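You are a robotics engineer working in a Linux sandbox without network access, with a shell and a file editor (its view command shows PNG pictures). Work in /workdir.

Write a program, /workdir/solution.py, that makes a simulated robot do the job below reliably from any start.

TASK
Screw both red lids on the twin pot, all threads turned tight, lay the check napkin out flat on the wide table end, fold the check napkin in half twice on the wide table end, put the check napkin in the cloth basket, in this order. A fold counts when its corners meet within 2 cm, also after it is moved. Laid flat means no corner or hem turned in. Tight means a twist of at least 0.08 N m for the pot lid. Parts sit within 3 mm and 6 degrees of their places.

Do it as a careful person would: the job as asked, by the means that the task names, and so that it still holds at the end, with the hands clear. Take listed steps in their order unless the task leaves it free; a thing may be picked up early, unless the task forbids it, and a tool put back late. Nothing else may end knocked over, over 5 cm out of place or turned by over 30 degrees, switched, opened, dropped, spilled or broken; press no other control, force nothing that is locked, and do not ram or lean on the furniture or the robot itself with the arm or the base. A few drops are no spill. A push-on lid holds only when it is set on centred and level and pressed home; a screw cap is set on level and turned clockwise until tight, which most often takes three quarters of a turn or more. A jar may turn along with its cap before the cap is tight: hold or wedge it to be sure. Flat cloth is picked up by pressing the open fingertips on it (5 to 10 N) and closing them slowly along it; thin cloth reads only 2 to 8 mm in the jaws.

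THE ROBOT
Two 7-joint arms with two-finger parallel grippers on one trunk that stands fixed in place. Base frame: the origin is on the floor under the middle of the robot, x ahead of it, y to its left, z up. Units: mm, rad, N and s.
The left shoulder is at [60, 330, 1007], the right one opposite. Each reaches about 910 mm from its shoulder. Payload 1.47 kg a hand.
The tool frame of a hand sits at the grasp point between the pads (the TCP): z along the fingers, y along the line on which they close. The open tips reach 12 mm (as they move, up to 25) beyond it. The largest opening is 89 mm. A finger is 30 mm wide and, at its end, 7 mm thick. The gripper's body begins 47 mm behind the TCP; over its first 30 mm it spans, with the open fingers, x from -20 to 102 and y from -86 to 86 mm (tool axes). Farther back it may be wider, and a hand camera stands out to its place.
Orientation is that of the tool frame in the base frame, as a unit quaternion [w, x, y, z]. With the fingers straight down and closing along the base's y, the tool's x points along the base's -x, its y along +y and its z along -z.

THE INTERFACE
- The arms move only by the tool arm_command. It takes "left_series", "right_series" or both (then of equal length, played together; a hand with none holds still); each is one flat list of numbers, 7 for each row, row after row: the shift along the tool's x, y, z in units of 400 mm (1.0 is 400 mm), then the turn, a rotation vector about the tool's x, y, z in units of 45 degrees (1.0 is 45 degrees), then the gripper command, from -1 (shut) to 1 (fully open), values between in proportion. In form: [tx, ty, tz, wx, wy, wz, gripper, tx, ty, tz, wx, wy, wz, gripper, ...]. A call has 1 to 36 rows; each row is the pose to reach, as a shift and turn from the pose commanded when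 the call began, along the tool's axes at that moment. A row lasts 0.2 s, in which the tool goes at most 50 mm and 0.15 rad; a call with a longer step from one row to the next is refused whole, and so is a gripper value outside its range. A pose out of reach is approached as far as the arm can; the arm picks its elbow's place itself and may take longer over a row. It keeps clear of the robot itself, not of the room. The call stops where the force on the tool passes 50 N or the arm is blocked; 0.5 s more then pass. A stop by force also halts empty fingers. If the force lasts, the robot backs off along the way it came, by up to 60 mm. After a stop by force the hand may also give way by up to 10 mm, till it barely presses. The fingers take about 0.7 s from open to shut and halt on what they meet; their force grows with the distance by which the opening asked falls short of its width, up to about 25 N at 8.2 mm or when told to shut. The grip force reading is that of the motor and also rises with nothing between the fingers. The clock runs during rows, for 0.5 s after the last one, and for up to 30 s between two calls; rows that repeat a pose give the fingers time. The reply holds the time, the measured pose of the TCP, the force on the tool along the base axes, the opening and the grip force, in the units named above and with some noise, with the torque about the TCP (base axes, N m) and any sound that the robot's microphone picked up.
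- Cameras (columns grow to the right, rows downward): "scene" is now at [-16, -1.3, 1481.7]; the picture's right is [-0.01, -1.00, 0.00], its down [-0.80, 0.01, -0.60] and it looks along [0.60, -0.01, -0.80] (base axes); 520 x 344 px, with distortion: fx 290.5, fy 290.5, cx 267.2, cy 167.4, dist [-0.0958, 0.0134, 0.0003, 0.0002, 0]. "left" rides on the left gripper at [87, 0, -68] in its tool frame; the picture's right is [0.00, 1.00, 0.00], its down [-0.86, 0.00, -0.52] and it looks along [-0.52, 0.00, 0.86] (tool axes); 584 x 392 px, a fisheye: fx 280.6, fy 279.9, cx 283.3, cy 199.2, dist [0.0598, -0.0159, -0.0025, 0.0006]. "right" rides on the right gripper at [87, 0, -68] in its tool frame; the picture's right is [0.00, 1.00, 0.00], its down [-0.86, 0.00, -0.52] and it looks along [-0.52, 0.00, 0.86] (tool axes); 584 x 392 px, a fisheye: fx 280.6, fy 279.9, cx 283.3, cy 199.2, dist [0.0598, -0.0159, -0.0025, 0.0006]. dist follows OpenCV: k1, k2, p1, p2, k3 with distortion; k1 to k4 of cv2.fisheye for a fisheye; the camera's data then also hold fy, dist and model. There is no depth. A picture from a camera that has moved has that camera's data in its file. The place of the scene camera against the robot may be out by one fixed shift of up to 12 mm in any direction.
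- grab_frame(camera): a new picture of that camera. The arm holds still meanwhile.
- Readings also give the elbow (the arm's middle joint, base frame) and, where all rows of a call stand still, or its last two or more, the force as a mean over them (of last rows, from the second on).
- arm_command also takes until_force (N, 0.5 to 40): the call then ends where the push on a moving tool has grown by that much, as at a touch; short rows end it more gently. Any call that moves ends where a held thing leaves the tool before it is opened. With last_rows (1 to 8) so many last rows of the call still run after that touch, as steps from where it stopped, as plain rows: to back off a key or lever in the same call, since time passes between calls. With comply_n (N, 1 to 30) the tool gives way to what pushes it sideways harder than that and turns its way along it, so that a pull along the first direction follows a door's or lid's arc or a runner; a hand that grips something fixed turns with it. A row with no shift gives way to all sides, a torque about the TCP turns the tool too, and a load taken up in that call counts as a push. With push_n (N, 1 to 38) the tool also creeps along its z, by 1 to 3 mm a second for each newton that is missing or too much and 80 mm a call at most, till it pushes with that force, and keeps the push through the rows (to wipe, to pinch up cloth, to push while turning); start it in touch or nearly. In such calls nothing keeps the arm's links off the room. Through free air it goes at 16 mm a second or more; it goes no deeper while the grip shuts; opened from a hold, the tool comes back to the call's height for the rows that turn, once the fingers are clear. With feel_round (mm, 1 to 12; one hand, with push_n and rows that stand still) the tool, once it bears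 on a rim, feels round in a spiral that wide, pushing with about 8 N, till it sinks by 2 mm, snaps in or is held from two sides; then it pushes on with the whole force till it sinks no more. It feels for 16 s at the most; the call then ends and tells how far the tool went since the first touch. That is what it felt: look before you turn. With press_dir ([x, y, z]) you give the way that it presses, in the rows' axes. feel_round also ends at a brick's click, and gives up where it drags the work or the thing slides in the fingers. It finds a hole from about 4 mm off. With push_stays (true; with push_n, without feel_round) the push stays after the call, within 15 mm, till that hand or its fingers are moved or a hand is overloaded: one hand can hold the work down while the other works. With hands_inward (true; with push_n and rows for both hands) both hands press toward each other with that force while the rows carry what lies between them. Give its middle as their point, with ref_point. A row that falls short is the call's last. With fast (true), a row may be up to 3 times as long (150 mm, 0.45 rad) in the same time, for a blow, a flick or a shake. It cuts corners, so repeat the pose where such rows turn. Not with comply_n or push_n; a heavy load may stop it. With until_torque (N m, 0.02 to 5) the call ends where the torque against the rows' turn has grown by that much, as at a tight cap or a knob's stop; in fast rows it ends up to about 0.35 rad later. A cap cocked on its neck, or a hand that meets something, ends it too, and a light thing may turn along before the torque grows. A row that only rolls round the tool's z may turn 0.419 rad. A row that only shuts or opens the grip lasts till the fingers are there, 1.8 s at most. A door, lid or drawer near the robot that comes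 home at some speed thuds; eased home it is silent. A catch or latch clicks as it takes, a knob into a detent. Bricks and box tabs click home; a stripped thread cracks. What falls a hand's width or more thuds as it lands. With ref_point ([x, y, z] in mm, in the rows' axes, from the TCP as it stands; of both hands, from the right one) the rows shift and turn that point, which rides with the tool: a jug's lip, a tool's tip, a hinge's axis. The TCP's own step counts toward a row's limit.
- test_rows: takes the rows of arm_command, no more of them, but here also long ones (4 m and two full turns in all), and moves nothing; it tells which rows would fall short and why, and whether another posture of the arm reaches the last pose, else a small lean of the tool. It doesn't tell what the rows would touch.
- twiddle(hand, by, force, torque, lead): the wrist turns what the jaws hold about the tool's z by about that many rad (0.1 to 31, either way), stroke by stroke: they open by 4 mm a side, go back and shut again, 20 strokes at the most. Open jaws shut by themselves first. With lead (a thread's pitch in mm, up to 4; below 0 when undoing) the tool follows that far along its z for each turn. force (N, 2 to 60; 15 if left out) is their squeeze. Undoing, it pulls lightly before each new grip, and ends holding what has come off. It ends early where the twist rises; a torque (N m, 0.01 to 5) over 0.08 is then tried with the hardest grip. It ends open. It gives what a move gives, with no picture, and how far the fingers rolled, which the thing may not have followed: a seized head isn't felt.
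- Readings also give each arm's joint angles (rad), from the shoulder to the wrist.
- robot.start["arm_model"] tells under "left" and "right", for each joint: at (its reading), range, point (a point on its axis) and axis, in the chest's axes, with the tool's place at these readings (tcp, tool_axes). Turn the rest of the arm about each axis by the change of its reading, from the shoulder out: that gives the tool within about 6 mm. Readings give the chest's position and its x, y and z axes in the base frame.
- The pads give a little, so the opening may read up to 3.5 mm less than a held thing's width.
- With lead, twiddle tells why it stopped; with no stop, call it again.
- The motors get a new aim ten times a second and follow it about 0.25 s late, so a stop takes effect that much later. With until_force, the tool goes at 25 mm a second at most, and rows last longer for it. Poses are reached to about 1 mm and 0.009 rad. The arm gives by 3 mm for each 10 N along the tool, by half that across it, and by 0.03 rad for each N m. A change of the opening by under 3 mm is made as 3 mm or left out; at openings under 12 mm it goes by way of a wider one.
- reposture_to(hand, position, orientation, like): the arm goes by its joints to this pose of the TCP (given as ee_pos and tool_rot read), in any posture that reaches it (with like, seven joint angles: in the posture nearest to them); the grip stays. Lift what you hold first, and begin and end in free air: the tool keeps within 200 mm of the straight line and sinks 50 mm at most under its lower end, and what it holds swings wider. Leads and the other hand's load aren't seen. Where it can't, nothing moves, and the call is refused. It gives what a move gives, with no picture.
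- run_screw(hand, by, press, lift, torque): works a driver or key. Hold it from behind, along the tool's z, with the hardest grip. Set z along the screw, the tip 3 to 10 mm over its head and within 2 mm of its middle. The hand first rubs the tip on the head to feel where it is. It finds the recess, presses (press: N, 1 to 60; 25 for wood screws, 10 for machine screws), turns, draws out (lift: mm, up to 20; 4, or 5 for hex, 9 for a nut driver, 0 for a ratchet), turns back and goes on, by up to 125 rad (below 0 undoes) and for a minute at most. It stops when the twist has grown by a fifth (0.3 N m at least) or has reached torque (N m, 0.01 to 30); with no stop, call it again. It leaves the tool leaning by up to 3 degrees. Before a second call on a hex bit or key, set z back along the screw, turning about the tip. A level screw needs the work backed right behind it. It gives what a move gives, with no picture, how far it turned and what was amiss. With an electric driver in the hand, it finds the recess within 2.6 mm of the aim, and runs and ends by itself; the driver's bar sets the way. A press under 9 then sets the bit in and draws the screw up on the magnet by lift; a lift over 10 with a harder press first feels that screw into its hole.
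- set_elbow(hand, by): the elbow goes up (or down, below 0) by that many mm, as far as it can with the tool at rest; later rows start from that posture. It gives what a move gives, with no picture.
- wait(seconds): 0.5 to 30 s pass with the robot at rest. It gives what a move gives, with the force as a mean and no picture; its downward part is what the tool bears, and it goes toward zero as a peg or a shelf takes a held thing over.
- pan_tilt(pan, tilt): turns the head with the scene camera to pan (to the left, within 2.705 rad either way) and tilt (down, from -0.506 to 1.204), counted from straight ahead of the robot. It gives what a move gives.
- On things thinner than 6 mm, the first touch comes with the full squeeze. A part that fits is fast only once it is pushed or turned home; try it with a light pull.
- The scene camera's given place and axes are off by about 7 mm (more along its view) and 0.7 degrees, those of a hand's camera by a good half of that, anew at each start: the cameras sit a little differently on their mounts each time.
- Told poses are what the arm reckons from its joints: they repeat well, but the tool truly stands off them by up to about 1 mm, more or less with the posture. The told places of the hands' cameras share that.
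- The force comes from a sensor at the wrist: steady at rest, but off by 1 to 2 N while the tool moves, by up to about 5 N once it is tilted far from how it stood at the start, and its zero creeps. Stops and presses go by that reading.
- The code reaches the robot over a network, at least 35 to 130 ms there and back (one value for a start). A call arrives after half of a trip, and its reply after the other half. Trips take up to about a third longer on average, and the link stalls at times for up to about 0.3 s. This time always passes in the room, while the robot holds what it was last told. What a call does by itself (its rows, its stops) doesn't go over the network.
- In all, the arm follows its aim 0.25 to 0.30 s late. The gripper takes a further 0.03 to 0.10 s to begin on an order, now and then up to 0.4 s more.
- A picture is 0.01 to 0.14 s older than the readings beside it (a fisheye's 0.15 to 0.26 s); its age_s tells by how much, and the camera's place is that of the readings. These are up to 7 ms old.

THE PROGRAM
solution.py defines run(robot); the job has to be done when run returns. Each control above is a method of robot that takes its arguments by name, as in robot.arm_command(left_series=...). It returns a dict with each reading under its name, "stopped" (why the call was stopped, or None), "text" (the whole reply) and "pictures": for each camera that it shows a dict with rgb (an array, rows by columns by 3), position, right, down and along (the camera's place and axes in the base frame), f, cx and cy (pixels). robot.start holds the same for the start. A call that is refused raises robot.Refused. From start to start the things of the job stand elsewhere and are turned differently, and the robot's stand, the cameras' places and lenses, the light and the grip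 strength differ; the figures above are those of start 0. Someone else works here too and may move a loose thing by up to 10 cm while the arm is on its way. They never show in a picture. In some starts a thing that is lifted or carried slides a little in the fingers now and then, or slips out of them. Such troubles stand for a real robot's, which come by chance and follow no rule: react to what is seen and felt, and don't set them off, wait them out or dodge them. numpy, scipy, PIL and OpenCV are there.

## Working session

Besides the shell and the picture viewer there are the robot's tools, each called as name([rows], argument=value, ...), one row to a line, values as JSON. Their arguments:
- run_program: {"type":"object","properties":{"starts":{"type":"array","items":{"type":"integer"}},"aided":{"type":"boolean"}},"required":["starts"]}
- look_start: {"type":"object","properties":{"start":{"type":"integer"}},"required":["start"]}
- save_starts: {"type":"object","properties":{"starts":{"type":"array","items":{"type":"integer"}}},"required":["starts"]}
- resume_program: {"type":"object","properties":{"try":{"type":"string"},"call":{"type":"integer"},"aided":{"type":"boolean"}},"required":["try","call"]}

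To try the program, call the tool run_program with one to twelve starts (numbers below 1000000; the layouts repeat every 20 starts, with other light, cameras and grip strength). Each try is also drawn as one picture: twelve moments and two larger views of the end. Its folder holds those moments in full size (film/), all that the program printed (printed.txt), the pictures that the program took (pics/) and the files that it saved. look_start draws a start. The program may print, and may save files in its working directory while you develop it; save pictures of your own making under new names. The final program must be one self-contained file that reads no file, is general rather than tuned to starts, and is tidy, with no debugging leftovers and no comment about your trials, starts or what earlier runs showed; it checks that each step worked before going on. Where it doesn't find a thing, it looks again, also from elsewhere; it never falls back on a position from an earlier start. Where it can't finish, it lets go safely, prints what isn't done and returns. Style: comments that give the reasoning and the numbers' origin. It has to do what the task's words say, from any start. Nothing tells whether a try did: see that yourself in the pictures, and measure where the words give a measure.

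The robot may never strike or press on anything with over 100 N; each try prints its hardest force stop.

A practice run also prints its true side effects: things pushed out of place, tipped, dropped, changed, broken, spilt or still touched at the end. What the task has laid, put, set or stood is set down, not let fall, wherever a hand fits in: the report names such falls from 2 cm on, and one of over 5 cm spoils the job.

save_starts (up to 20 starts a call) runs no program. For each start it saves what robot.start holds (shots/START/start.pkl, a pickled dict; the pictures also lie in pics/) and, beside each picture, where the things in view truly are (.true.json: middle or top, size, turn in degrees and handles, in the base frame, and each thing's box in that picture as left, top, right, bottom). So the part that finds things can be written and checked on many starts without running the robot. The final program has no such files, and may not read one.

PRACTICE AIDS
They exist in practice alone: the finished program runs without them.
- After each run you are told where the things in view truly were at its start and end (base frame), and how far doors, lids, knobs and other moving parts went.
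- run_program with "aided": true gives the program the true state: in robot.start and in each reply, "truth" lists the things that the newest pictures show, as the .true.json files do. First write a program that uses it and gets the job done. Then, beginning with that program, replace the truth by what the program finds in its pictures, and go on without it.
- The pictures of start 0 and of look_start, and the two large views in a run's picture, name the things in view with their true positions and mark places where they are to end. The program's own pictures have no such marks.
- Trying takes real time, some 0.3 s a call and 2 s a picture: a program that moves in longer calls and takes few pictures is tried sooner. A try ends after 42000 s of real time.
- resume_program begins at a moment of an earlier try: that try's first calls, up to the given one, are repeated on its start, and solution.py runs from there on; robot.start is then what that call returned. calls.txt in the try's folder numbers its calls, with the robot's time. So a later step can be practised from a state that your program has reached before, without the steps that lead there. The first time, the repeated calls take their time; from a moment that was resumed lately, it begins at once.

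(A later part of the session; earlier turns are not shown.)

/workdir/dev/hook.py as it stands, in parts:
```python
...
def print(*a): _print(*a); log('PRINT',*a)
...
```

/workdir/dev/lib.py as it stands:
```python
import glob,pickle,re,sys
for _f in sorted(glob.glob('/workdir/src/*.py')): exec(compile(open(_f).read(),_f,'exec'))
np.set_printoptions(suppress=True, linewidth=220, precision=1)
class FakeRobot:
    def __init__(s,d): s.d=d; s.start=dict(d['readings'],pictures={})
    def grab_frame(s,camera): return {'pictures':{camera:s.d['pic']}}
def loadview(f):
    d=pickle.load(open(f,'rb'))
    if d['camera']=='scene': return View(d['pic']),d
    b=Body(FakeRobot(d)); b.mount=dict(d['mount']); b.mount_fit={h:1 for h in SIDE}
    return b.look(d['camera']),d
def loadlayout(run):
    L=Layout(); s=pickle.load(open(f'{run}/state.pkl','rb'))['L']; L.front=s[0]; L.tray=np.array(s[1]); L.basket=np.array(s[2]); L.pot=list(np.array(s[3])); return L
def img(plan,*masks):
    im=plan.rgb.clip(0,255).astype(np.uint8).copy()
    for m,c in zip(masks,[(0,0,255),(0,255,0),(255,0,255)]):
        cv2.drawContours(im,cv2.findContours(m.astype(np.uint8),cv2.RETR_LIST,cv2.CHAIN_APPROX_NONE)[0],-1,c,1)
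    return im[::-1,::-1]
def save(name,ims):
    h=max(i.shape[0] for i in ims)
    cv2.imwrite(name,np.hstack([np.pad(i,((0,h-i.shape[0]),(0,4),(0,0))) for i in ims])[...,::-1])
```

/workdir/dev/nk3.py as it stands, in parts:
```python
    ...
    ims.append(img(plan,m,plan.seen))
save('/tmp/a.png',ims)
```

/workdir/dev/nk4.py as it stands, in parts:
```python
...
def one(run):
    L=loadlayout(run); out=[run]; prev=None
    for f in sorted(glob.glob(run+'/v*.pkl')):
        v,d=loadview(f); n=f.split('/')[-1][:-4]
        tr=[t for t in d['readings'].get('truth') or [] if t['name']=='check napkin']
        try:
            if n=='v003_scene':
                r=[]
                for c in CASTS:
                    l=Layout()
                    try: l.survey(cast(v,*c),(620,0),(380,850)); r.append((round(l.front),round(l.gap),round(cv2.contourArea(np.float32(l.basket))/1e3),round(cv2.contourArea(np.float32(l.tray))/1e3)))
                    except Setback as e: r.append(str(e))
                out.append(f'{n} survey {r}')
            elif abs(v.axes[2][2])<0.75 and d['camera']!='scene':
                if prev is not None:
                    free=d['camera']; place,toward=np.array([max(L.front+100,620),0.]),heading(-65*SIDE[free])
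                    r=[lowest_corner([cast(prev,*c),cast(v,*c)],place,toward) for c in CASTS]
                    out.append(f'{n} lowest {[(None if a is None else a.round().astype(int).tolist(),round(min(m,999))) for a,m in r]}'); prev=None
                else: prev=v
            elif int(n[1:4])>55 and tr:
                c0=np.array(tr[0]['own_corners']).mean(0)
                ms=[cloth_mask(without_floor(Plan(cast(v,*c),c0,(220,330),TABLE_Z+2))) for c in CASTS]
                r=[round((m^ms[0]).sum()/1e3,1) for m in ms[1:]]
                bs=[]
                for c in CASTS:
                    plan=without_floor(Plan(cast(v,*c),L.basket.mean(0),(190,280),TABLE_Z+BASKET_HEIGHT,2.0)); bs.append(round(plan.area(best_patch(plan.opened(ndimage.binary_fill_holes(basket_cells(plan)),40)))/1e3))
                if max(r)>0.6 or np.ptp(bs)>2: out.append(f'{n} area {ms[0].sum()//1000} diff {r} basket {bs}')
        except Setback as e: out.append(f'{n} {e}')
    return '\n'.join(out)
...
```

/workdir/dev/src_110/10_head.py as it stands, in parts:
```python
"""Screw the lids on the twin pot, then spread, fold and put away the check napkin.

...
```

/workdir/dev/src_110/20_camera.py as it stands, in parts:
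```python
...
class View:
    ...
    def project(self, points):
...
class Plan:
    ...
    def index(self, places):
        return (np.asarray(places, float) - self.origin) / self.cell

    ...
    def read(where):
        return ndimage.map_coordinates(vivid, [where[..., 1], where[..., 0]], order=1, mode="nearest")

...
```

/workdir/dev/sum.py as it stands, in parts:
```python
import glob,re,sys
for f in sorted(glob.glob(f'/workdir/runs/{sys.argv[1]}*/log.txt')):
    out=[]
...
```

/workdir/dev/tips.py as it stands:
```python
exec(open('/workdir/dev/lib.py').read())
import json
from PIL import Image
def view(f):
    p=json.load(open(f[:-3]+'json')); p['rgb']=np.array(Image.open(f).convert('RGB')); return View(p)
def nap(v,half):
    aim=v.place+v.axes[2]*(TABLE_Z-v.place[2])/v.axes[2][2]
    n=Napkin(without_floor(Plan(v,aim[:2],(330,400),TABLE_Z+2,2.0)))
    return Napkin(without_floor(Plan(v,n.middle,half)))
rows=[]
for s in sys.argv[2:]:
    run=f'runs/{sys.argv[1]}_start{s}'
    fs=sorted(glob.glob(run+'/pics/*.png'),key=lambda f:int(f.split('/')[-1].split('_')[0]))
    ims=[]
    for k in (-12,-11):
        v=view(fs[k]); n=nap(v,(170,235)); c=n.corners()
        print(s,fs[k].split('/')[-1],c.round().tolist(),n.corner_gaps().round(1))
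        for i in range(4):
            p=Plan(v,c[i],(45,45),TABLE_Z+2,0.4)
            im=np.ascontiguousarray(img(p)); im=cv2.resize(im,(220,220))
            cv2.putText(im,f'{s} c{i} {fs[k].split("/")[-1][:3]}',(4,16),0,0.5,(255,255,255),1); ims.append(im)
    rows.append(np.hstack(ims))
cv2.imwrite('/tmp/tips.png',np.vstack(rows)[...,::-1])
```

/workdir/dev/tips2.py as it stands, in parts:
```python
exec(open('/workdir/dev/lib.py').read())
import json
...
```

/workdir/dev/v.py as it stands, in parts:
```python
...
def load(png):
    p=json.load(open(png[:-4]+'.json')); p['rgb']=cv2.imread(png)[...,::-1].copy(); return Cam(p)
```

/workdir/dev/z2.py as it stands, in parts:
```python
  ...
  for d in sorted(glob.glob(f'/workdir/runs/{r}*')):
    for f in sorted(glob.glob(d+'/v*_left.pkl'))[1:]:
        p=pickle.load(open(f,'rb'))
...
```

```bash
cd /workdir && cp dev/final_110.py solution.py; r=$(ls -d runs/* | tail -1); echo $r; grep -E "^(ST|UP|AFTER|PRINT)| pic " $r/log.txt | tr '\n' ' ' | sed 's/#/\n#/g'
```

```text
runs/113_start227

#1 pic right 
#4 pic left 
#6 pic left ST (-1, 7, 11) [-10.5, -11.0, 1.0] [0.3, 0.1, 0.0] 
#8 pic left ST (4, 7, 9.4) [-10.5, -11.0, 1.0] [0.4, 0.0, -0.1] 
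#10 pic left ST (10, 7, 7.5) [-11.5, -12.0, 1.0] [0.3, 0.9, 0.3] 
#12 pic left ST (15, 7, 3) [-12.5, -14.0, 1.0] [0.4, 0.3, 0.2] 
#14 pic left UP [-11.5, -12.0, 1.0] 
#16 pic left AFTER [-11.5, -12.0, 1.0] 
#18 pic left 
#20 pic left ST (5, 5, 11) [-11.5, -12.0, 1.0] [0.0, 0.6, 0.1] 
#22 pic left ST (7, 7, 9) [-11.5, -12.0, 1.0] [0.2, 0.3, 0.1] 
#24 pic left ST (11, 11, 9) [-11.5, -12.0, 1.0] [0.2, 0.3, 0.0] 
#26 pic left ST (15, 15, 8.5) [-11.5, -12.0, 1.0] [0.1, 0.6, 0.5] 
#28 pic left ST (19, 19, 6) [-11.5, -12.0, 1.0] [0.2, 0.5, 0.1] 
#30 pic left ST (21, 21, 3) [-11.5, -12.0, 0.0] [0.2, 0.6, 0.3] 
#32 pic left UP [-11.5, -12.0, 1.0] 
#34 pic left AFTER [-11.5, -12.0, 1.0] PRINT real 64 
```

```bash
cd /workdir && cat > dev/z4.py <<'EOF'
exec(open('/workdir/dev/lib.py').read())
# z4.py RUN COLS SIZE [pics]: crops of the left camera round the true corner c3
run=glob.glob(f'/workdir/runs/{sys.argv[1]}*')[0]; cols=int(sys.argv[2]); size=int(sys.argv[3]); ims=[]
fs=sorted(glob.glob(run+'/v*_left.pkl')); fs=[f for f in fs if len(sys.argv)<5 or str(int(f.split('/v')[-1][:3])) in sys.argv[4:]]
for f in fs:
    v,p=loadview(f); t=[t for t in p['readings']['truth'] if t['name']=='check napkin'][0]; c=np.array(t['own_corners'])[3]
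    u=v.project([c])[0]; big=cv2.getRectSubPix(p['pic']['rgb'],(size,size),tuple(map(float,u))); W=1560//cols
    big=cv2.resize((255*(big/255.)**0.75).astype(np.uint8),(W,W),interpolation=cv2.INTER_CUBIC)
    cv2.circle(big,(W//2,W//2),3,(0,255,255),1); cv2.putText(big,f.split('/v')[-1][:3],(4,16),0,0.6,(255,255,255),1); ims.append(big)
ims+=[ims[0]*0]*(-len(ims)%cols)
cv2.imwrite('/tmp/a.png',np.vstack([np.hstack(ims[i:i+cols]) for i in range(0,len(ims),cols)])[...,::-1])
EOF
python3 dev/z4.py 113 6 150
```

```text
(no output)
```

View /tmp/a.png

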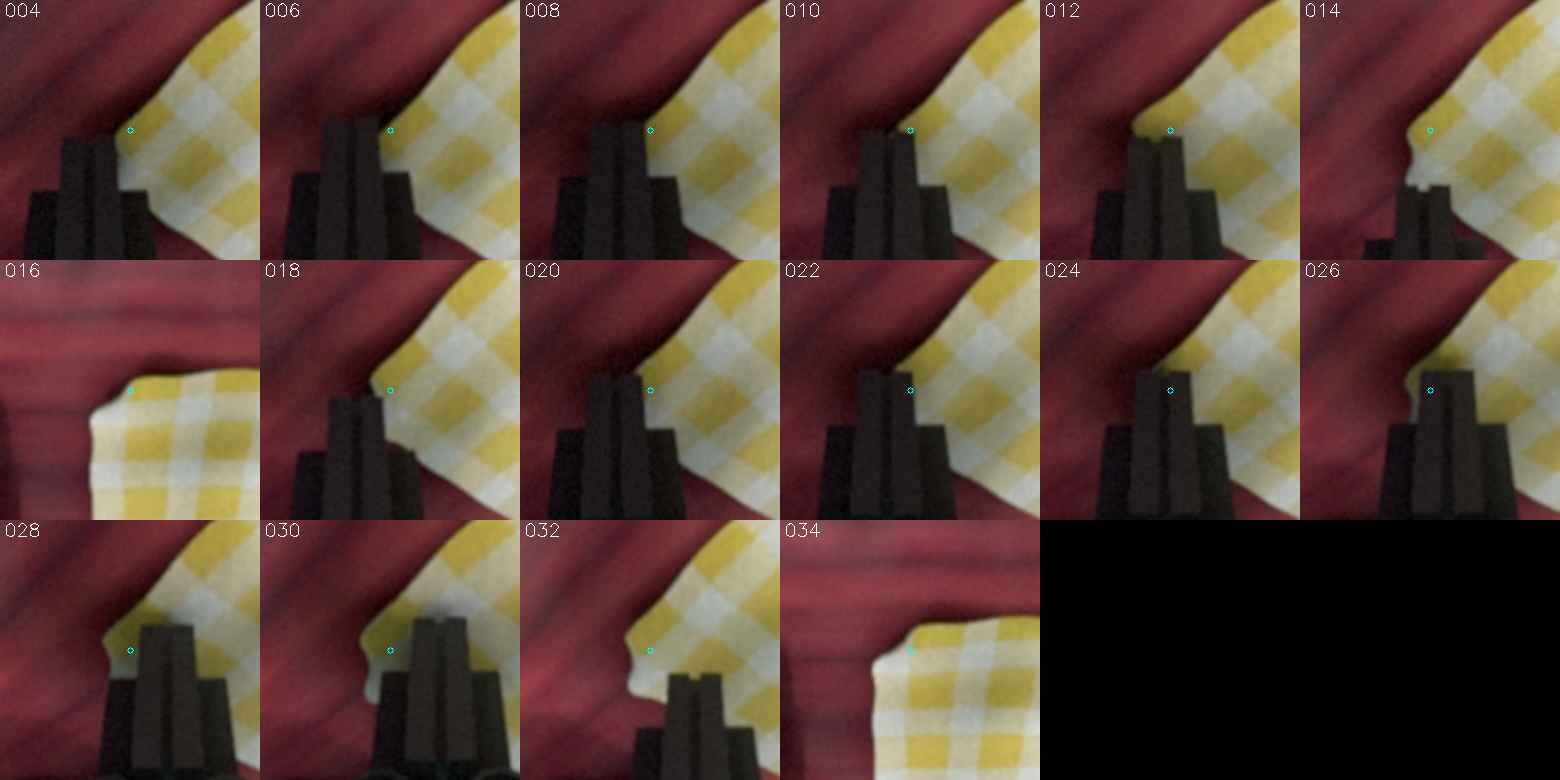

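```bash
cd /workdir
sed -i 's/for k in (-12,-11):/for k in (-11,-10):/; s/n.corner_gaps().round(1))/n.corner_gaps().round(1),n.corner_lacks(),np.round([n.bluntness(x) for x in c]))/; s/(220,220)/(190,190)/' dev/tips.py && python3 dev/tips.py 110 220 223 224 225 226 228 229 230 231 | cut -d' ' -f1,2,11-; grep -E "^(FLAT|IRON|PRINT|>> fold_l)" runs/109_start207/log.txt | cut -c1-170
```

```text
220 195_right.png [0.3 1.  2.3 1.3] [0. 0. 2. 0.] [13. 11. 13. 10.]
220 197_right.png [1.2 1.2 0.9 0.4] [0. 0. 0. 0.] [13. 13. 13.  9.]
223 183_right.png [6.9 1.7 1.9 3.6] [61.  0. 29. 14.] [14. 10.  8. 14.]
223 185_right.png [5.9 0.7 3.3 3.2] [81.  0. 19. 16.] [11. 11. 11. 14.]
224 208_left.png [2.8 2.5 2.1 5.4] [ 4.  0.  0. 28.] [11. 11. 10. 16.]
224 210_left.png [2.5 0.7 2.  4.3] [ 2.  0.  0. 10.] [13. 11. 10. 17.]
225 424_left.png [5.5 1.5 4.  3.2] [35.  0. 14.  9.] [14. 13. 14. 14.]
225 426_left.png [5.3 3.8 4.  2.8] [37. 11. 11.  4.] [13. 18. 18. 17.]
226 188_right.png [1.8 0.4 2.4 4.5] [17.  0. 15. 18.] [10. 13. 10. 14.]
226 191_right.png [1.3 0.3 2.6 3.5] [0. 0. 1. 6.] [10. 11. 11. 16.]
228 383_right.png [4.9 1.  1.9 4.6] [29.  0.  1. 12.] [13. 11. 11. 20.]
228 386_right.png [6.3 4.1 0.7 2.9] [80. 49.  0.  4.] [11. 14. 14. 17.]
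229 187_left.png [4.1 2.  2.8 5.2] [14.  0. 17. 69.] [17. 11. 10. 14.]
229 189_left.png [4.4 0.2 2.9 3.8] [14.  0.  3. 16.] [14. 11. 11. 16.]
230 169_right.png [8.4 1.7 6.9 4. ] [ 73.   0. 131.  13.] [18. 10. 13. 14.]
230 171_right.png [5.1 0.1 8.3 3.2] [ 47.   0. 135.   7.] [11. 11. 16. 17.]
231 639_right.png [4.4 1.3 4.4 5.4] [23.  0. 13. 43.] [10. 11. 13. 13.]
231 641_right.png [4.3 3.  4.1 4. ] [37. 17. 14.  7.] [13. 13. 13. 14.]
FLAT blunt [11, 11, 9, 28] over [9, 12, 9, 25] lack [23, 5, 106, 73] shear 15.9 c0:in1z3 c1:in-1z7 c2:in-2z3 c3:in7z1 off[-4.  1.] tskew 27 0.98
IRON {'l': 'flat', 'r': 'up'} [0, 2] 0
IRON {'l': 'down', 'r': 'flat'} [3, 1] 15.9
FLAT blunt [9, 11, 9, 14] over [9, 11, 9, 11] lack [0, 0, 10, 221] shear -3.9 c0:in-1z2 c1:in1z8 c2:in-3z3 c3:in10z4 off[-1. -1.] tskew 9 0.99
IRON {'l': 'flat', 'r': 'flat'} [0, 2] 3.9
FLAT blunt [11, 11, 11, 12] over [8, 12, 8, 11] lack [19, 0, 4, 191] shear -1.5 c0:in-1z3 c1:in1z7 c2:in-3z3 c3:in10z4 off[-1. -1.] tskew 14 0.99
>> fold_lengthwise
PRINT napkin: the far hand holds the upper layer only
FLAT blunt [42, 11, 15, 9] over [21, 11, 12, 11] lack [404, 0, 53, 170] shear 11.5 c3:in17z30 c2:in-1z1 c1:in0z4 c0:in1z2 off[-3. -1.] tskew -11 0.97
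IRON {'l': 'down', 'r': 'flat'} [0, 2] 0
IRON {'l': 'up', 'r': 'flat'} [3, 1] 11.5
FLAT blunt [21, 9, 15, 8] over [31, 9, 14, 8] lack [74, 0, 6, 64] shear 1.6 c3:in14z9 c2:in-4z1 c1:in1z1 c0:in-1z3 off[ 0. -2.] tskew -22 0.98
IRON {'l': 'up', 'r': 'flat'} [0, 2] 0
FLAT blunt [14, 9, 14, 9] over [14, 9, 14, 9] lack [1, 0, 6, 39] shear 2.4 c3:in2z6 c2:in-3z1 c1:in-0z1 c0:in-1z3 off[ 0. -1.] tskew -5 0.98
>> fold_lengthwise
PRINT done
PRINT real 2879
```

View /tmp/tips.png

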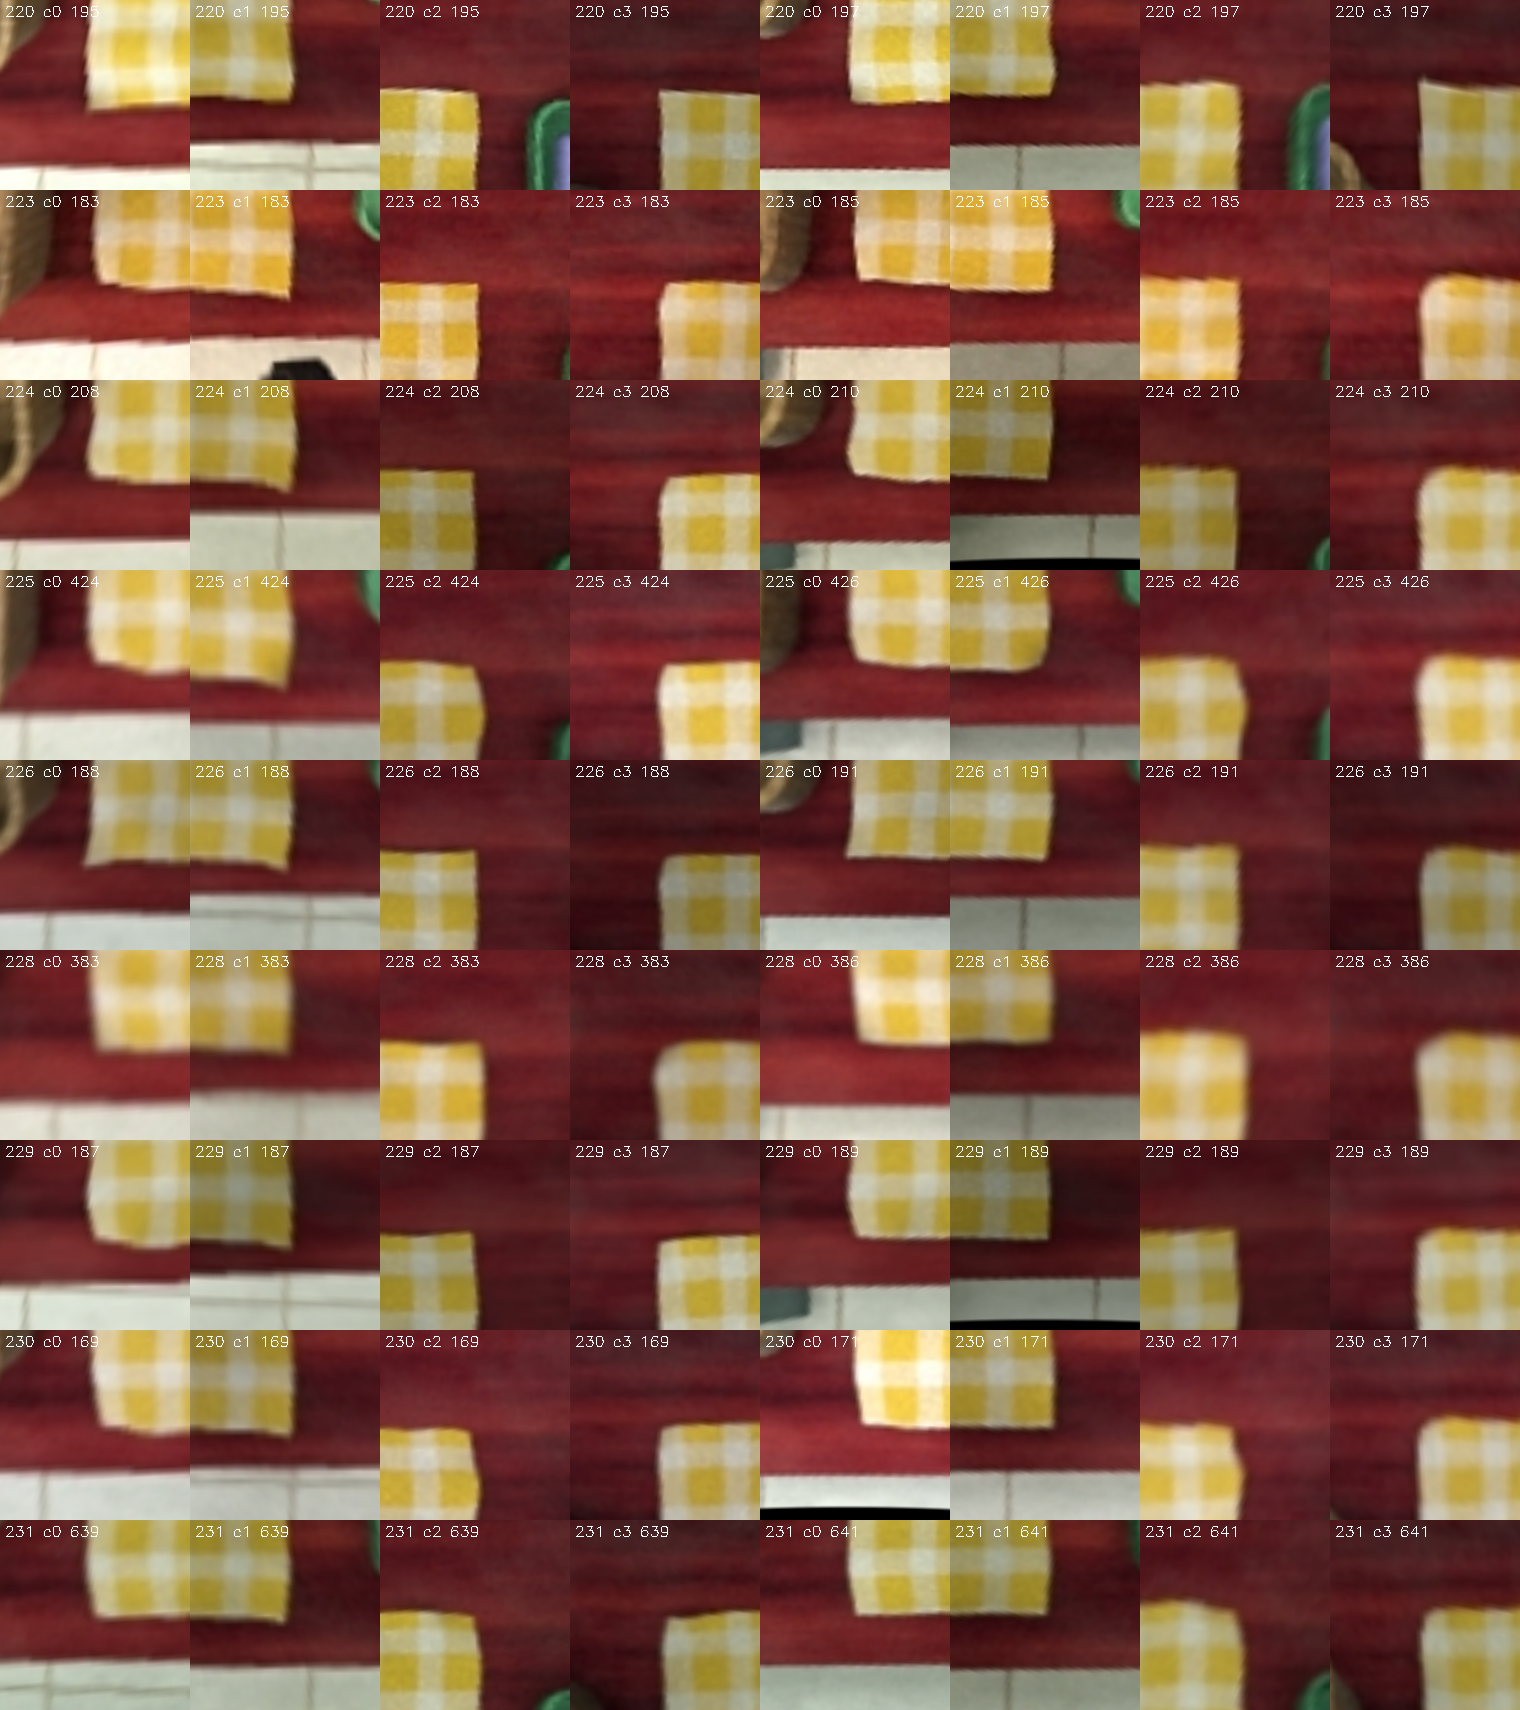

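```bash
cd /workdir && python3 dev/i3.py 108 109 >/dev/null; python3 - <<'EOF'
import numpy as np
np.set_printoptions(suppress=True,precision=0,linewidth=200)
r=np.load('/tmp/i3.npy'); print(len(r))
# start pic k c in z | facing: blunt gap lack | over: blunt gap lack
sel=r[(r[:,11]>95)|(r[:,6]>20.5)|(r[:,9]>19)|(r[:,4]>=7)]
for x in sel[np.argsort(-sel[:,11])]: print(x[:6].astype(int).tolist(),'facing',x[6:9].round().tolist(),'over',x[9:].round().tolist())
EOF
```

```text
400
[187, 116, 1, 1, 13, 19] facing [13.0, 5.0, 179.0] over [13.0, 11.0, 444.0]
[184, 276, 3, 3, 7, 2] facing [18.0, 9.0, 300.0] over [16.0, 11.0, 416.0]
[187, 106, 1, 1, 8, 15] facing [11.0, 3.0, 89.0] over [10.0, 9.0, 398.0]
[185, 60, 3, 3, 11, 1] facing [25.0, 9.0, 205.0] over [23.0, 12.0, 340.0]
[187, 79, 1, 1, 7, 16] facing [10.0, -1.0, 118.0] over [13.0, 7.0, 308.0]
[196, 230, 2, 2, 6, 1] facing [13.0, 10.0, 238.0] over [13.0, 10.0, 276.0]
[207, 215, 0, 3, 17, 30] facing [44.0, 17.0, 518.0] over [20.0, 9.0, 271.0]
[207, 128, 3, 3, 10, 4] facing [14.0, 7.0, 120.0] over [11.0, 8.0, 267.0]
[207, 137, 3, 3, 10, 4] facing [14.0, 9.0, 140.0] over [13.0, 8.0, 260.0]
[186, 192, 1, 1, 8, 13] facing [13.0, 6.0, 167.0] over [13.0, 6.0, 256.0]
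[198, 123, 3, 3, 9, 1] facing [25.0, 8.0, 110.0] over [24.0, 11.0, 256.0]
[187, 168, 1, 1, 8, 17] facing [11.0, 3.0, 51.0] over [11.0, 7.0, 248.0]
[193, 81, 3, 3, 13, 20] facing [14.0, 5.0, 46.0] over [14.0, 11.0, 239.0]
[190, 95, 2, 0, 1, 1] facing [13.0, 9.0, 264.0] over [13.0, 9.0, 229.0]
[199, 141, 3, 3, 8, 1] facing [25.0, 7.0, 105.0] over [25.0, 9.0, 223.0]
[193, 72, 3, 3, 13, 20] facing [11.0, 5.0, 68.0] over [13.0, 10.0, 215.0]
[209, 116, 3, 3, 7, 1] facing [27.0, 6.0, 77.0] over [25.0, 10.0, 214.0]
[189, 55, 3, 3, 9, 1] facing [25.0, 7.0, 89.0] over [25.0, 11.0, 213.0]
[209, 116, 2, 2, -1, 1] facing [11.0, 7.0, 157.0] over [8.0, 7.0, 210.0]
[186, 201, 1, 1, 6, 13] facing [13.0, 4.0, 47.0] over [11.0, 5.0, 205.0]
[188, 53, 3, 3, 12, 1] facing [27.0, 8.0, 107.0] over [27.0, 11.0, 190.0]
[202, 264, 2, 2, 0, 2] facing [10.0, 5.0, 99.0] over [10.0, 6.0, 185.0]
[209, 131, 2, 2, -1, 1] facing [10.0, 5.0, 93.0] over [10.0, 6.0, 178.0]
[199, 418, 2, 3, 9, 1] facing [10.0, 2.0, 77.0] over [11.0, 7.0, 174.0]
[207, 215, 3, 0, 1, 2] facing [10.0, 8.0, 135.0] over [11.0, 8.0, 171.0]
[187, 178, 1, 1, 4, 12] facing [11.0, 1.0, 33.0] over [11.0, 3.0, 160.0]
[189, 55, 2, 2, -1, 1] facing [13.0, 7.0, 74.0] over [11.0, 8.0, 155.0]
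[191, 102, 3, 0, -1, 1] facing [13.0, 4.0, 86.0] over [10.0, 4.0, 149.0]
[213, 171, 3, 3, 3, 1] facing [21.0, 5.0, 36.0] over [23.0, 9.0, 145.0]
[186, 210, 1, 1, 5, 12] facing [14.0, 2.0, 5.0] over [11.0, 3.0, 139.0]
[198, 132, 3, 3, 2, 1] facing [17.0, 6.0, 125.0] over [16.0, 6.0, 139.0]
[195, 97, 2, 2, 6, 1] facing [13.0, 1.0, 65.0] over [14.0, 8.0, 134.0]
[195, 97, 3, 3, 5, 1] facing [16.0, 6.0, 100.0] over [17.0, 8.0, 133.0]
[191, 102, 2, 1, 0, 1] facing [13.0, 7.0, 117.0] over [13.0, 8.0, 132.0]
[202, 157, 2, 2, 1, 1] facing [13.0, 6.0, 62.0] over [10.0, 6.0, 132.0]
[211, 153, 2, 2, 2, 2] facing [14.0, 7.0, 98.0] over [10.0, 6.0, 130.0]
[184, 189, 3, 3, 1, 1] facing [14.0, 5.0, 73.0] over [16.0, 6.0, 129.0]
[211, 139, 2, 2, 4, 1] facing [13.0, 8.0, 110.0] over [10.0, 7.0, 128.0]
[202, 173, 2, 2, 1, 1] facing [13.0, 5.0, 54.0] over [10.0, 5.0, 124.0]
[202, 264, 3, 3, 0, 1] facing [17.0, 5.0, 75.0] over [14.0, 6.0, 124.0]
[207, 114, 3, 3, 7, 1] facing [27.0, 6.0, 33.0] over [24.0, 8.0, 123.0]
[207, 114, 2, 2, -2, 3] facing [11.0, 6.0, 85.0] over [10.0, 6.0, 120.0]
[201, 446, 2, 2, -1, 1] facing [11.0, 6.0, 48.0] over [8.0, 6.0, 113.0]
[185, 60, 2, 2, -3, 1] facing [14.0, 6.0, 35.0] over [10.0, 6.0, 110.0]
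[201, 167, 0, 0, 0, 1] facing [10.0, 5.0, 81.0] over [11.0, 4.0, 109.0]
[200, 126, 2, 2, -1, 1] facing [10.0, 5.0, 96.0] over [10.0, 4.0, 107.0]
[193, 81, 0, 0, 4, 1] facing [14.0, 8.0, 93.0] over [13.0, 7.0, 100.0]
[185, 69, 2, 2, -1, 1] facing [13.0, 6.0, 37.0] over [10.0, 6.0, 98.0]
[189, 64, 2, 2, 0, 1] facing [11.0, 5.0, 79.0] over [10.0, 6.0, 98.0]
[187, 178, 0, 0, 0, 3] facing [16.0, 5.0, 18.0] over [11.0, 4.0, 97.0]
[199, 150, 3, 3, 1, 1] facing [18.0, 4.0, 45.0] over [16.0, 4.0, 96.0]
[202, 157, 3, 3, 6, 1] facing [27.0, 5.0, 39.0] over [24.0, 9.0, 80.0]
[207, 230, 0, 3, 14, 9] facing [24.0, 4.0, 42.0] over [31.0, 9.0, 66.0]
[187, 106, 3, 3, 6, 1] facing [24.0, 6.0, 68.0] over [21.0, 6.0, 64.0]
[187, 79, 3, 3, 6, 1] facing [25.0, 6.0, 39.0] over [25.0, 7.0, 62.0]
[184, 84, 3, 3, 5, 1] facing [27.0, 5.0, 21.0] over [23.0, 8.0, 59.0]
[201, 149, 3, 3, 9, 1] facing [28.0, 6.0, 34.0] over [27.0, 7.0, 55.0]
[191, 102, 0, 3, 16, 10] facing [20.0, 6.0, 27.0] over [24.0, 8.0, 51.0]
[211, 139, 3, 3, 2, 1] facing [25.0, 5.0, 20.0] over [23.0, 5.0, 40.0]
[194, 66, 3, 3, 2, 1] facing [24.0, 5.0, 21.0] over [24.0, 6.0, 28.0]
[209, 435, 3, 3, -1, 1] facing [21.0, 4.0, 11.0] over [18.0, 6.0, 27.0]
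[199, 432, 0, 1, 7, 1] facing [13.0, 4.0, 33.0] over [11.0, 5.0, 27.0]
[200, 140, 3, 3, 0, 1] facing [21.0, 4.0, 15.0] over [14.0, 4.0, 20.0]
[199, 418, 0, 1, 9, 1] facing [13.0, 5.0, 23.0] over [13.0, 5.0, 18.0]
[196, 138, 3, 3, 0, 1] facing [23.0, 3.0, 6.0] over [17.0, 5.0, 13.0]
```

```bash
cd /workdir && for r in runs/108_* runs/109_*; do python3 - $r <<'EOF'
import sys,re,numpy as np
L=open(sys.argv[1]+'/log.txt').read().split('\n'); s=sys.argv[1][-3:]; stage=''
for i,l in enumerate(L):
    if l.startswith('>> fold_cross'): stage='P'
    if l.startswith('>> fold_len'): stage='S'
    if l.startswith('>> put_in'): stage='B'
    if l.startswith('TRUE') and stage in 'PB':
        c=np.array(eval(l[5:l.index(']]')+2])); d=np.linalg.norm(c[:,None]-c,axis=2).max()
        s+=f" {stage}:seen{L[i-1].split('packet')[1]} true {d:.0f}"+(f" {(c-c[c[:,2].argmax()])[np.argsort(c[:,2])].tolist()}".replace(' ','').rjust(1) if stage=='P' and d<30 else '')
    if l.startswith('PRINT') and 'real' not in l: s+=' !'+l[6:].replace('napkin: ','')[:14]
print(s)
EOF
done; sed -n 140,175p src/70_fold.py; cat src/80_basket.py
```

```text
184 !the far hand h !the far hand h !a corner is tu !TIME UP
185 P:seen 1.7 true 4[[2,1,-2],[3,-2,-1],[1,0,-1],[0,0,0]] B:seen 3.9 true 4 !done
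186 !the far hand h P:seen 9.9 true 13[[-7,-3,-2],[0,0,0],[-4,-1,0],[4,4,0]] B:seen 10.3 true 10 !done
187 !a corner is tu !a corner is tu P:seen 6.3 true 14[[-4,-3,-5],[-2,-1,-4],[0,0,0],[-1,10,0]] B:seen 5.8 true 3 !done
188 P:seen 9.2 true 8[[-2,-2,-2],[5,2,-2],[5,-1,-1],[0,0,0]] B:seen 8.2 true 6 !done
189 P:seen 3.8 true 6[[0,-1,-4],[-2,-3,-4],[2,2,-3],[0,0,0]] B:seen 8.3 true 6 !done
190 !the napkin is  P:seen 9.3 true 9[[1,3,-6],[4,-2,-6],[0,0,0],[-2,-3,0]] B:seen 10.0 true 10 !done
191 P:seen 2.6 true 9[[6,6,-4],[2,1,-1],[0,0,0],[3,1,0]] B:seen 3.1 true 8 !done
192 P:seen 8.5 true 16[[-4,-1,-6],[-4,-3,-5],[0,12,-1],[0,0,0]] B:seen 11.1 true 7 !done
193 P:seen 5.5 true 24[[-11,19,-9],[-3,1,-8],[-1,-1,-8],[0,0,0]] B:seen 10.1 true 10 !done
194 P:seen 5.1 true 6[[3,0,-1],[5,3,-1],[0,0,0],[2,1,0]] B:seen 5.1 true 4 !done
195 P:seen 6.4 true 14[[2,-13,-3],[0,-14,-3],[0,-12,-2],[0,0,0]] B:seen 4.4 true 3 !done
196 !the far hand h P:seen 7.9 true 22[[-7,15,-7],[-5,-1,-3],[5,-2,-1],[0,0,0]] B:seen 9.9 true 10 !done
197 P:seen 9.4 true 12[[-1,3,-4],[6,9,-4],[4,5,-3],[0,0,0]] B:seen 12.6 true 10 !done
198 !lids: the lid  P:seen 7.3 true 6[[4,3,-3],[5,-2,-2],[1,-1,-1],[0,0,0]] B:seen 8.9 true 6 !done
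199 !lids: the lid  !the far hand h !found no long  !the far hand h !TIME UP
200 P:seen 4.0 true 9[[-3,0,-3],[1,6,-3],[-2,-2,-2],[0,0,0]] B:seen 3.9 true 6 !done
201 !lids: a round  !the far hand h !the far hand h !the far hand h P:seen 8.8 true 12[[3,7,-3],[0,0,0],[-5,-1,0],[-3,-1,0]] B:seen 5.2 true 6 !done
202 !no place to pi !stopped in row P:seen 4.9 true 9[[-1,1,-4],[-1,1,-3],[2,8,-3],[0,0,0]] B:seen 7.2 true 7 !done
203 !lids: the pot  !lids: the pot  !lids: the pot  !lids: the pot  !lids: the pot  !lids: the pot  !lids: the pot  !lids: the pot  !not done: scre
207 !the far hand h P:seen 5.9 true 23[[22,-1,-5],[15,-11,-2],[15,-8,-1],[0,0,0]] B:seen 5.4 true 15 !done
209 P:seen 34.2 true 29[[-4,-6,-1],[24,-11,-1],[25,-11,-1],[0,0,0]] !after the seco !found no long  !the hanging na !the hanging na !the far hand h !TIME UP
211 P:seen 7.6 true 14[[-6,-7,-6],[-5,-8,-5],[-3,6,-3],[0,0,0]] B:seen 5.7 true 9 !done
213 !lids: the lid  P:seen 2.2 true 8[[-3,5,-1],[-1,1,-1],[1,8,-1],[0,0,0]] B:seen 5.7 true 4 !done
STRIP_WIDTH, PACKET_LENGTH = SHORT / 2 + 2, LONG / 2 + 6


def strip_error(corners):
    """How far apart the corners lie after the first fold, whose crest is the near side."""
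    near, right, far, left = side_lengths(corners)
    return float(np.hypot(2 * (max(left, right) - STRIP_WIDTH), far - near - 6))


def packet_error(corners):
    """How far apart the corners lie after the second fold, whose crest is the left side."""
    near, right, far, left = side_lengths(corners)
    return float(np.hypot(2 * (far - PACKET_LENGTH), 1.4 * (right - STRIP_WIDTH)))


# ---------------------------------------------------------------- the basket

BASKET_WALL = 7.0    # from the outside of the basket's rim to the inside of its flared wall, half way up
NOSE = 24.0          # opening for the bite on a folded napkin's crest


def find_basket(body, layout):
    """The basket's middle and its long axis, pointing left, from its rim seen from above."""
    guess = layout.basket.mean(0)
    view = body.look_at("left", above(guess, BASKET_HEIGHT), 330, lean=15, alone=True)
    plan = without_floor(Plan(view, guess, (190, 280), TABLE_Z + BASKET_HEIGHT))
    tan = best_patch(plan.opened(ndimage.binary_fill_holes(basket_cells(plan)), 40))
    if plan.area(tan) < 0.8 * BASKET_SIZE.prod():
        raise Setback("the basket is not in full view")
    box = cv2.boxPoints(cv2.minAreaRect(plan.xy[tan].astype(np.float32))).astype(float)
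    axis = unit(max(box[1] - box[0], box[2] - box[1], key=np.linalg.norm))
    return box.mean(0), axis * np.sign(axis[1])


def shove(body, hand, wall, by, height):
    """Push the wall at that place by so much along y, with two fingers side by side so that it turns square."""
    onward = np.sign(by) * LEFTWARD
    touching = wall - FINGER_WIDTH / 2 * onward
    touch_down(body, {hand: leaning(hand, Pose(above(touching - 25 * onward, height - 6), 270, opening=50))})
    pose = body.pose(hand)
    body.go(hand, replace(pose, tip=np.array([*touching + by * LEFTWARD, pose.tip[2]])), step=6)
    body.go(hand, *(leaning(hand, body.pose(hand).shifted([*-10 * onward, rise])) for rise in (0, 90)), step=25)


def make_room(body, layout):
    """Move the basket and the tray apart if the gap is too narrow for the napkin and the fingers at its hems.

    Each may end 50 mm out of place, and the pot may have crept 11 on its tray already."""
    lacking = LONG + 70 - layout.gap
    if lacking > 8:
        middle, _ = find_basket(body, layout)
        shove(body, "left", middle + (BASKET_SIZE[0] / 2 - BASKET_WALL) * LEFTWARD, min(lacking, 38), 16)
        body.park("left")
    if lacking > 38 + 8:
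        edge = np.array([(layout.tray[:, 0].min() + layout.tray[:, 0].max()) / 2, layout.tray[:, 1].max()])
        shove(body, "right", edge, -min(lacking - 38, 28), 4)


def take_crest(body, layout, corners):
    """Pinch the very nose of the second crest; a wider bite would draw the top layer along.

    The hand gives way to the hind finger as it closes. A bite that misses shifts nothing."""
    onward, crest = lengthwise(corners), corners[[0, 3]].mean(0)
    for past in (1, -3, -7):    # where the leading pad comes down, counted from the outline
        grip = pinch_pose(layout, "left", crest + (past - NOSE / 2) * onward, onward, NOSE, yaw=180)
        touch_down(body, {"left": grip.shifted([0, 0, 4])})
        pose = body.pose("left")
        with suppress(Setback):
            body.go("left", pose, replace(pose.shifted([*-NOSE / 4 * onward, 0]), opening=0), rows=6, push_n=2)
            body.go("left", body.pose("left").shifted([*12 * onward, 14]), rows=3)
            check_held(body, "left")
            return body.pose("left")
        body.grip(["left"], NOSE)
    raise Setback("the folded napkin's crest can't be taken")


def put_in_basket(body, layout, corners):
    """Draw the folded napkin by its crest over the rim into the basket, and return the basket's middle.

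    Kept low, the layers lie on each other all the way; hanging free, they would slip apart."""
    middle, axis = find_basket(body, layout)
    grip = take_crest(body, layout, corners)
    # The path runs a little near the robot, which keeps the four loose corners off the far wall.
    wall = middle - (BASKET_SIZE[0] / 2 - 4) * axis + 8 * across(axis) - grip.tip[:2]
    carry(body, {"left": Pose(grip.tip, jaw_yaw(axis, 180))},
          [(wall + travel * axis, height, 0) for travel, height in ((-30, 50), (90, 50), (185, 30), (219, 12))],
          step=16, rest=2)
    body.grip(["left"], 20)
    body.go("left", leaning("left", body.pose("left").shifted([0, 0, 70]), AHEAD), step=15)
    return middle
```

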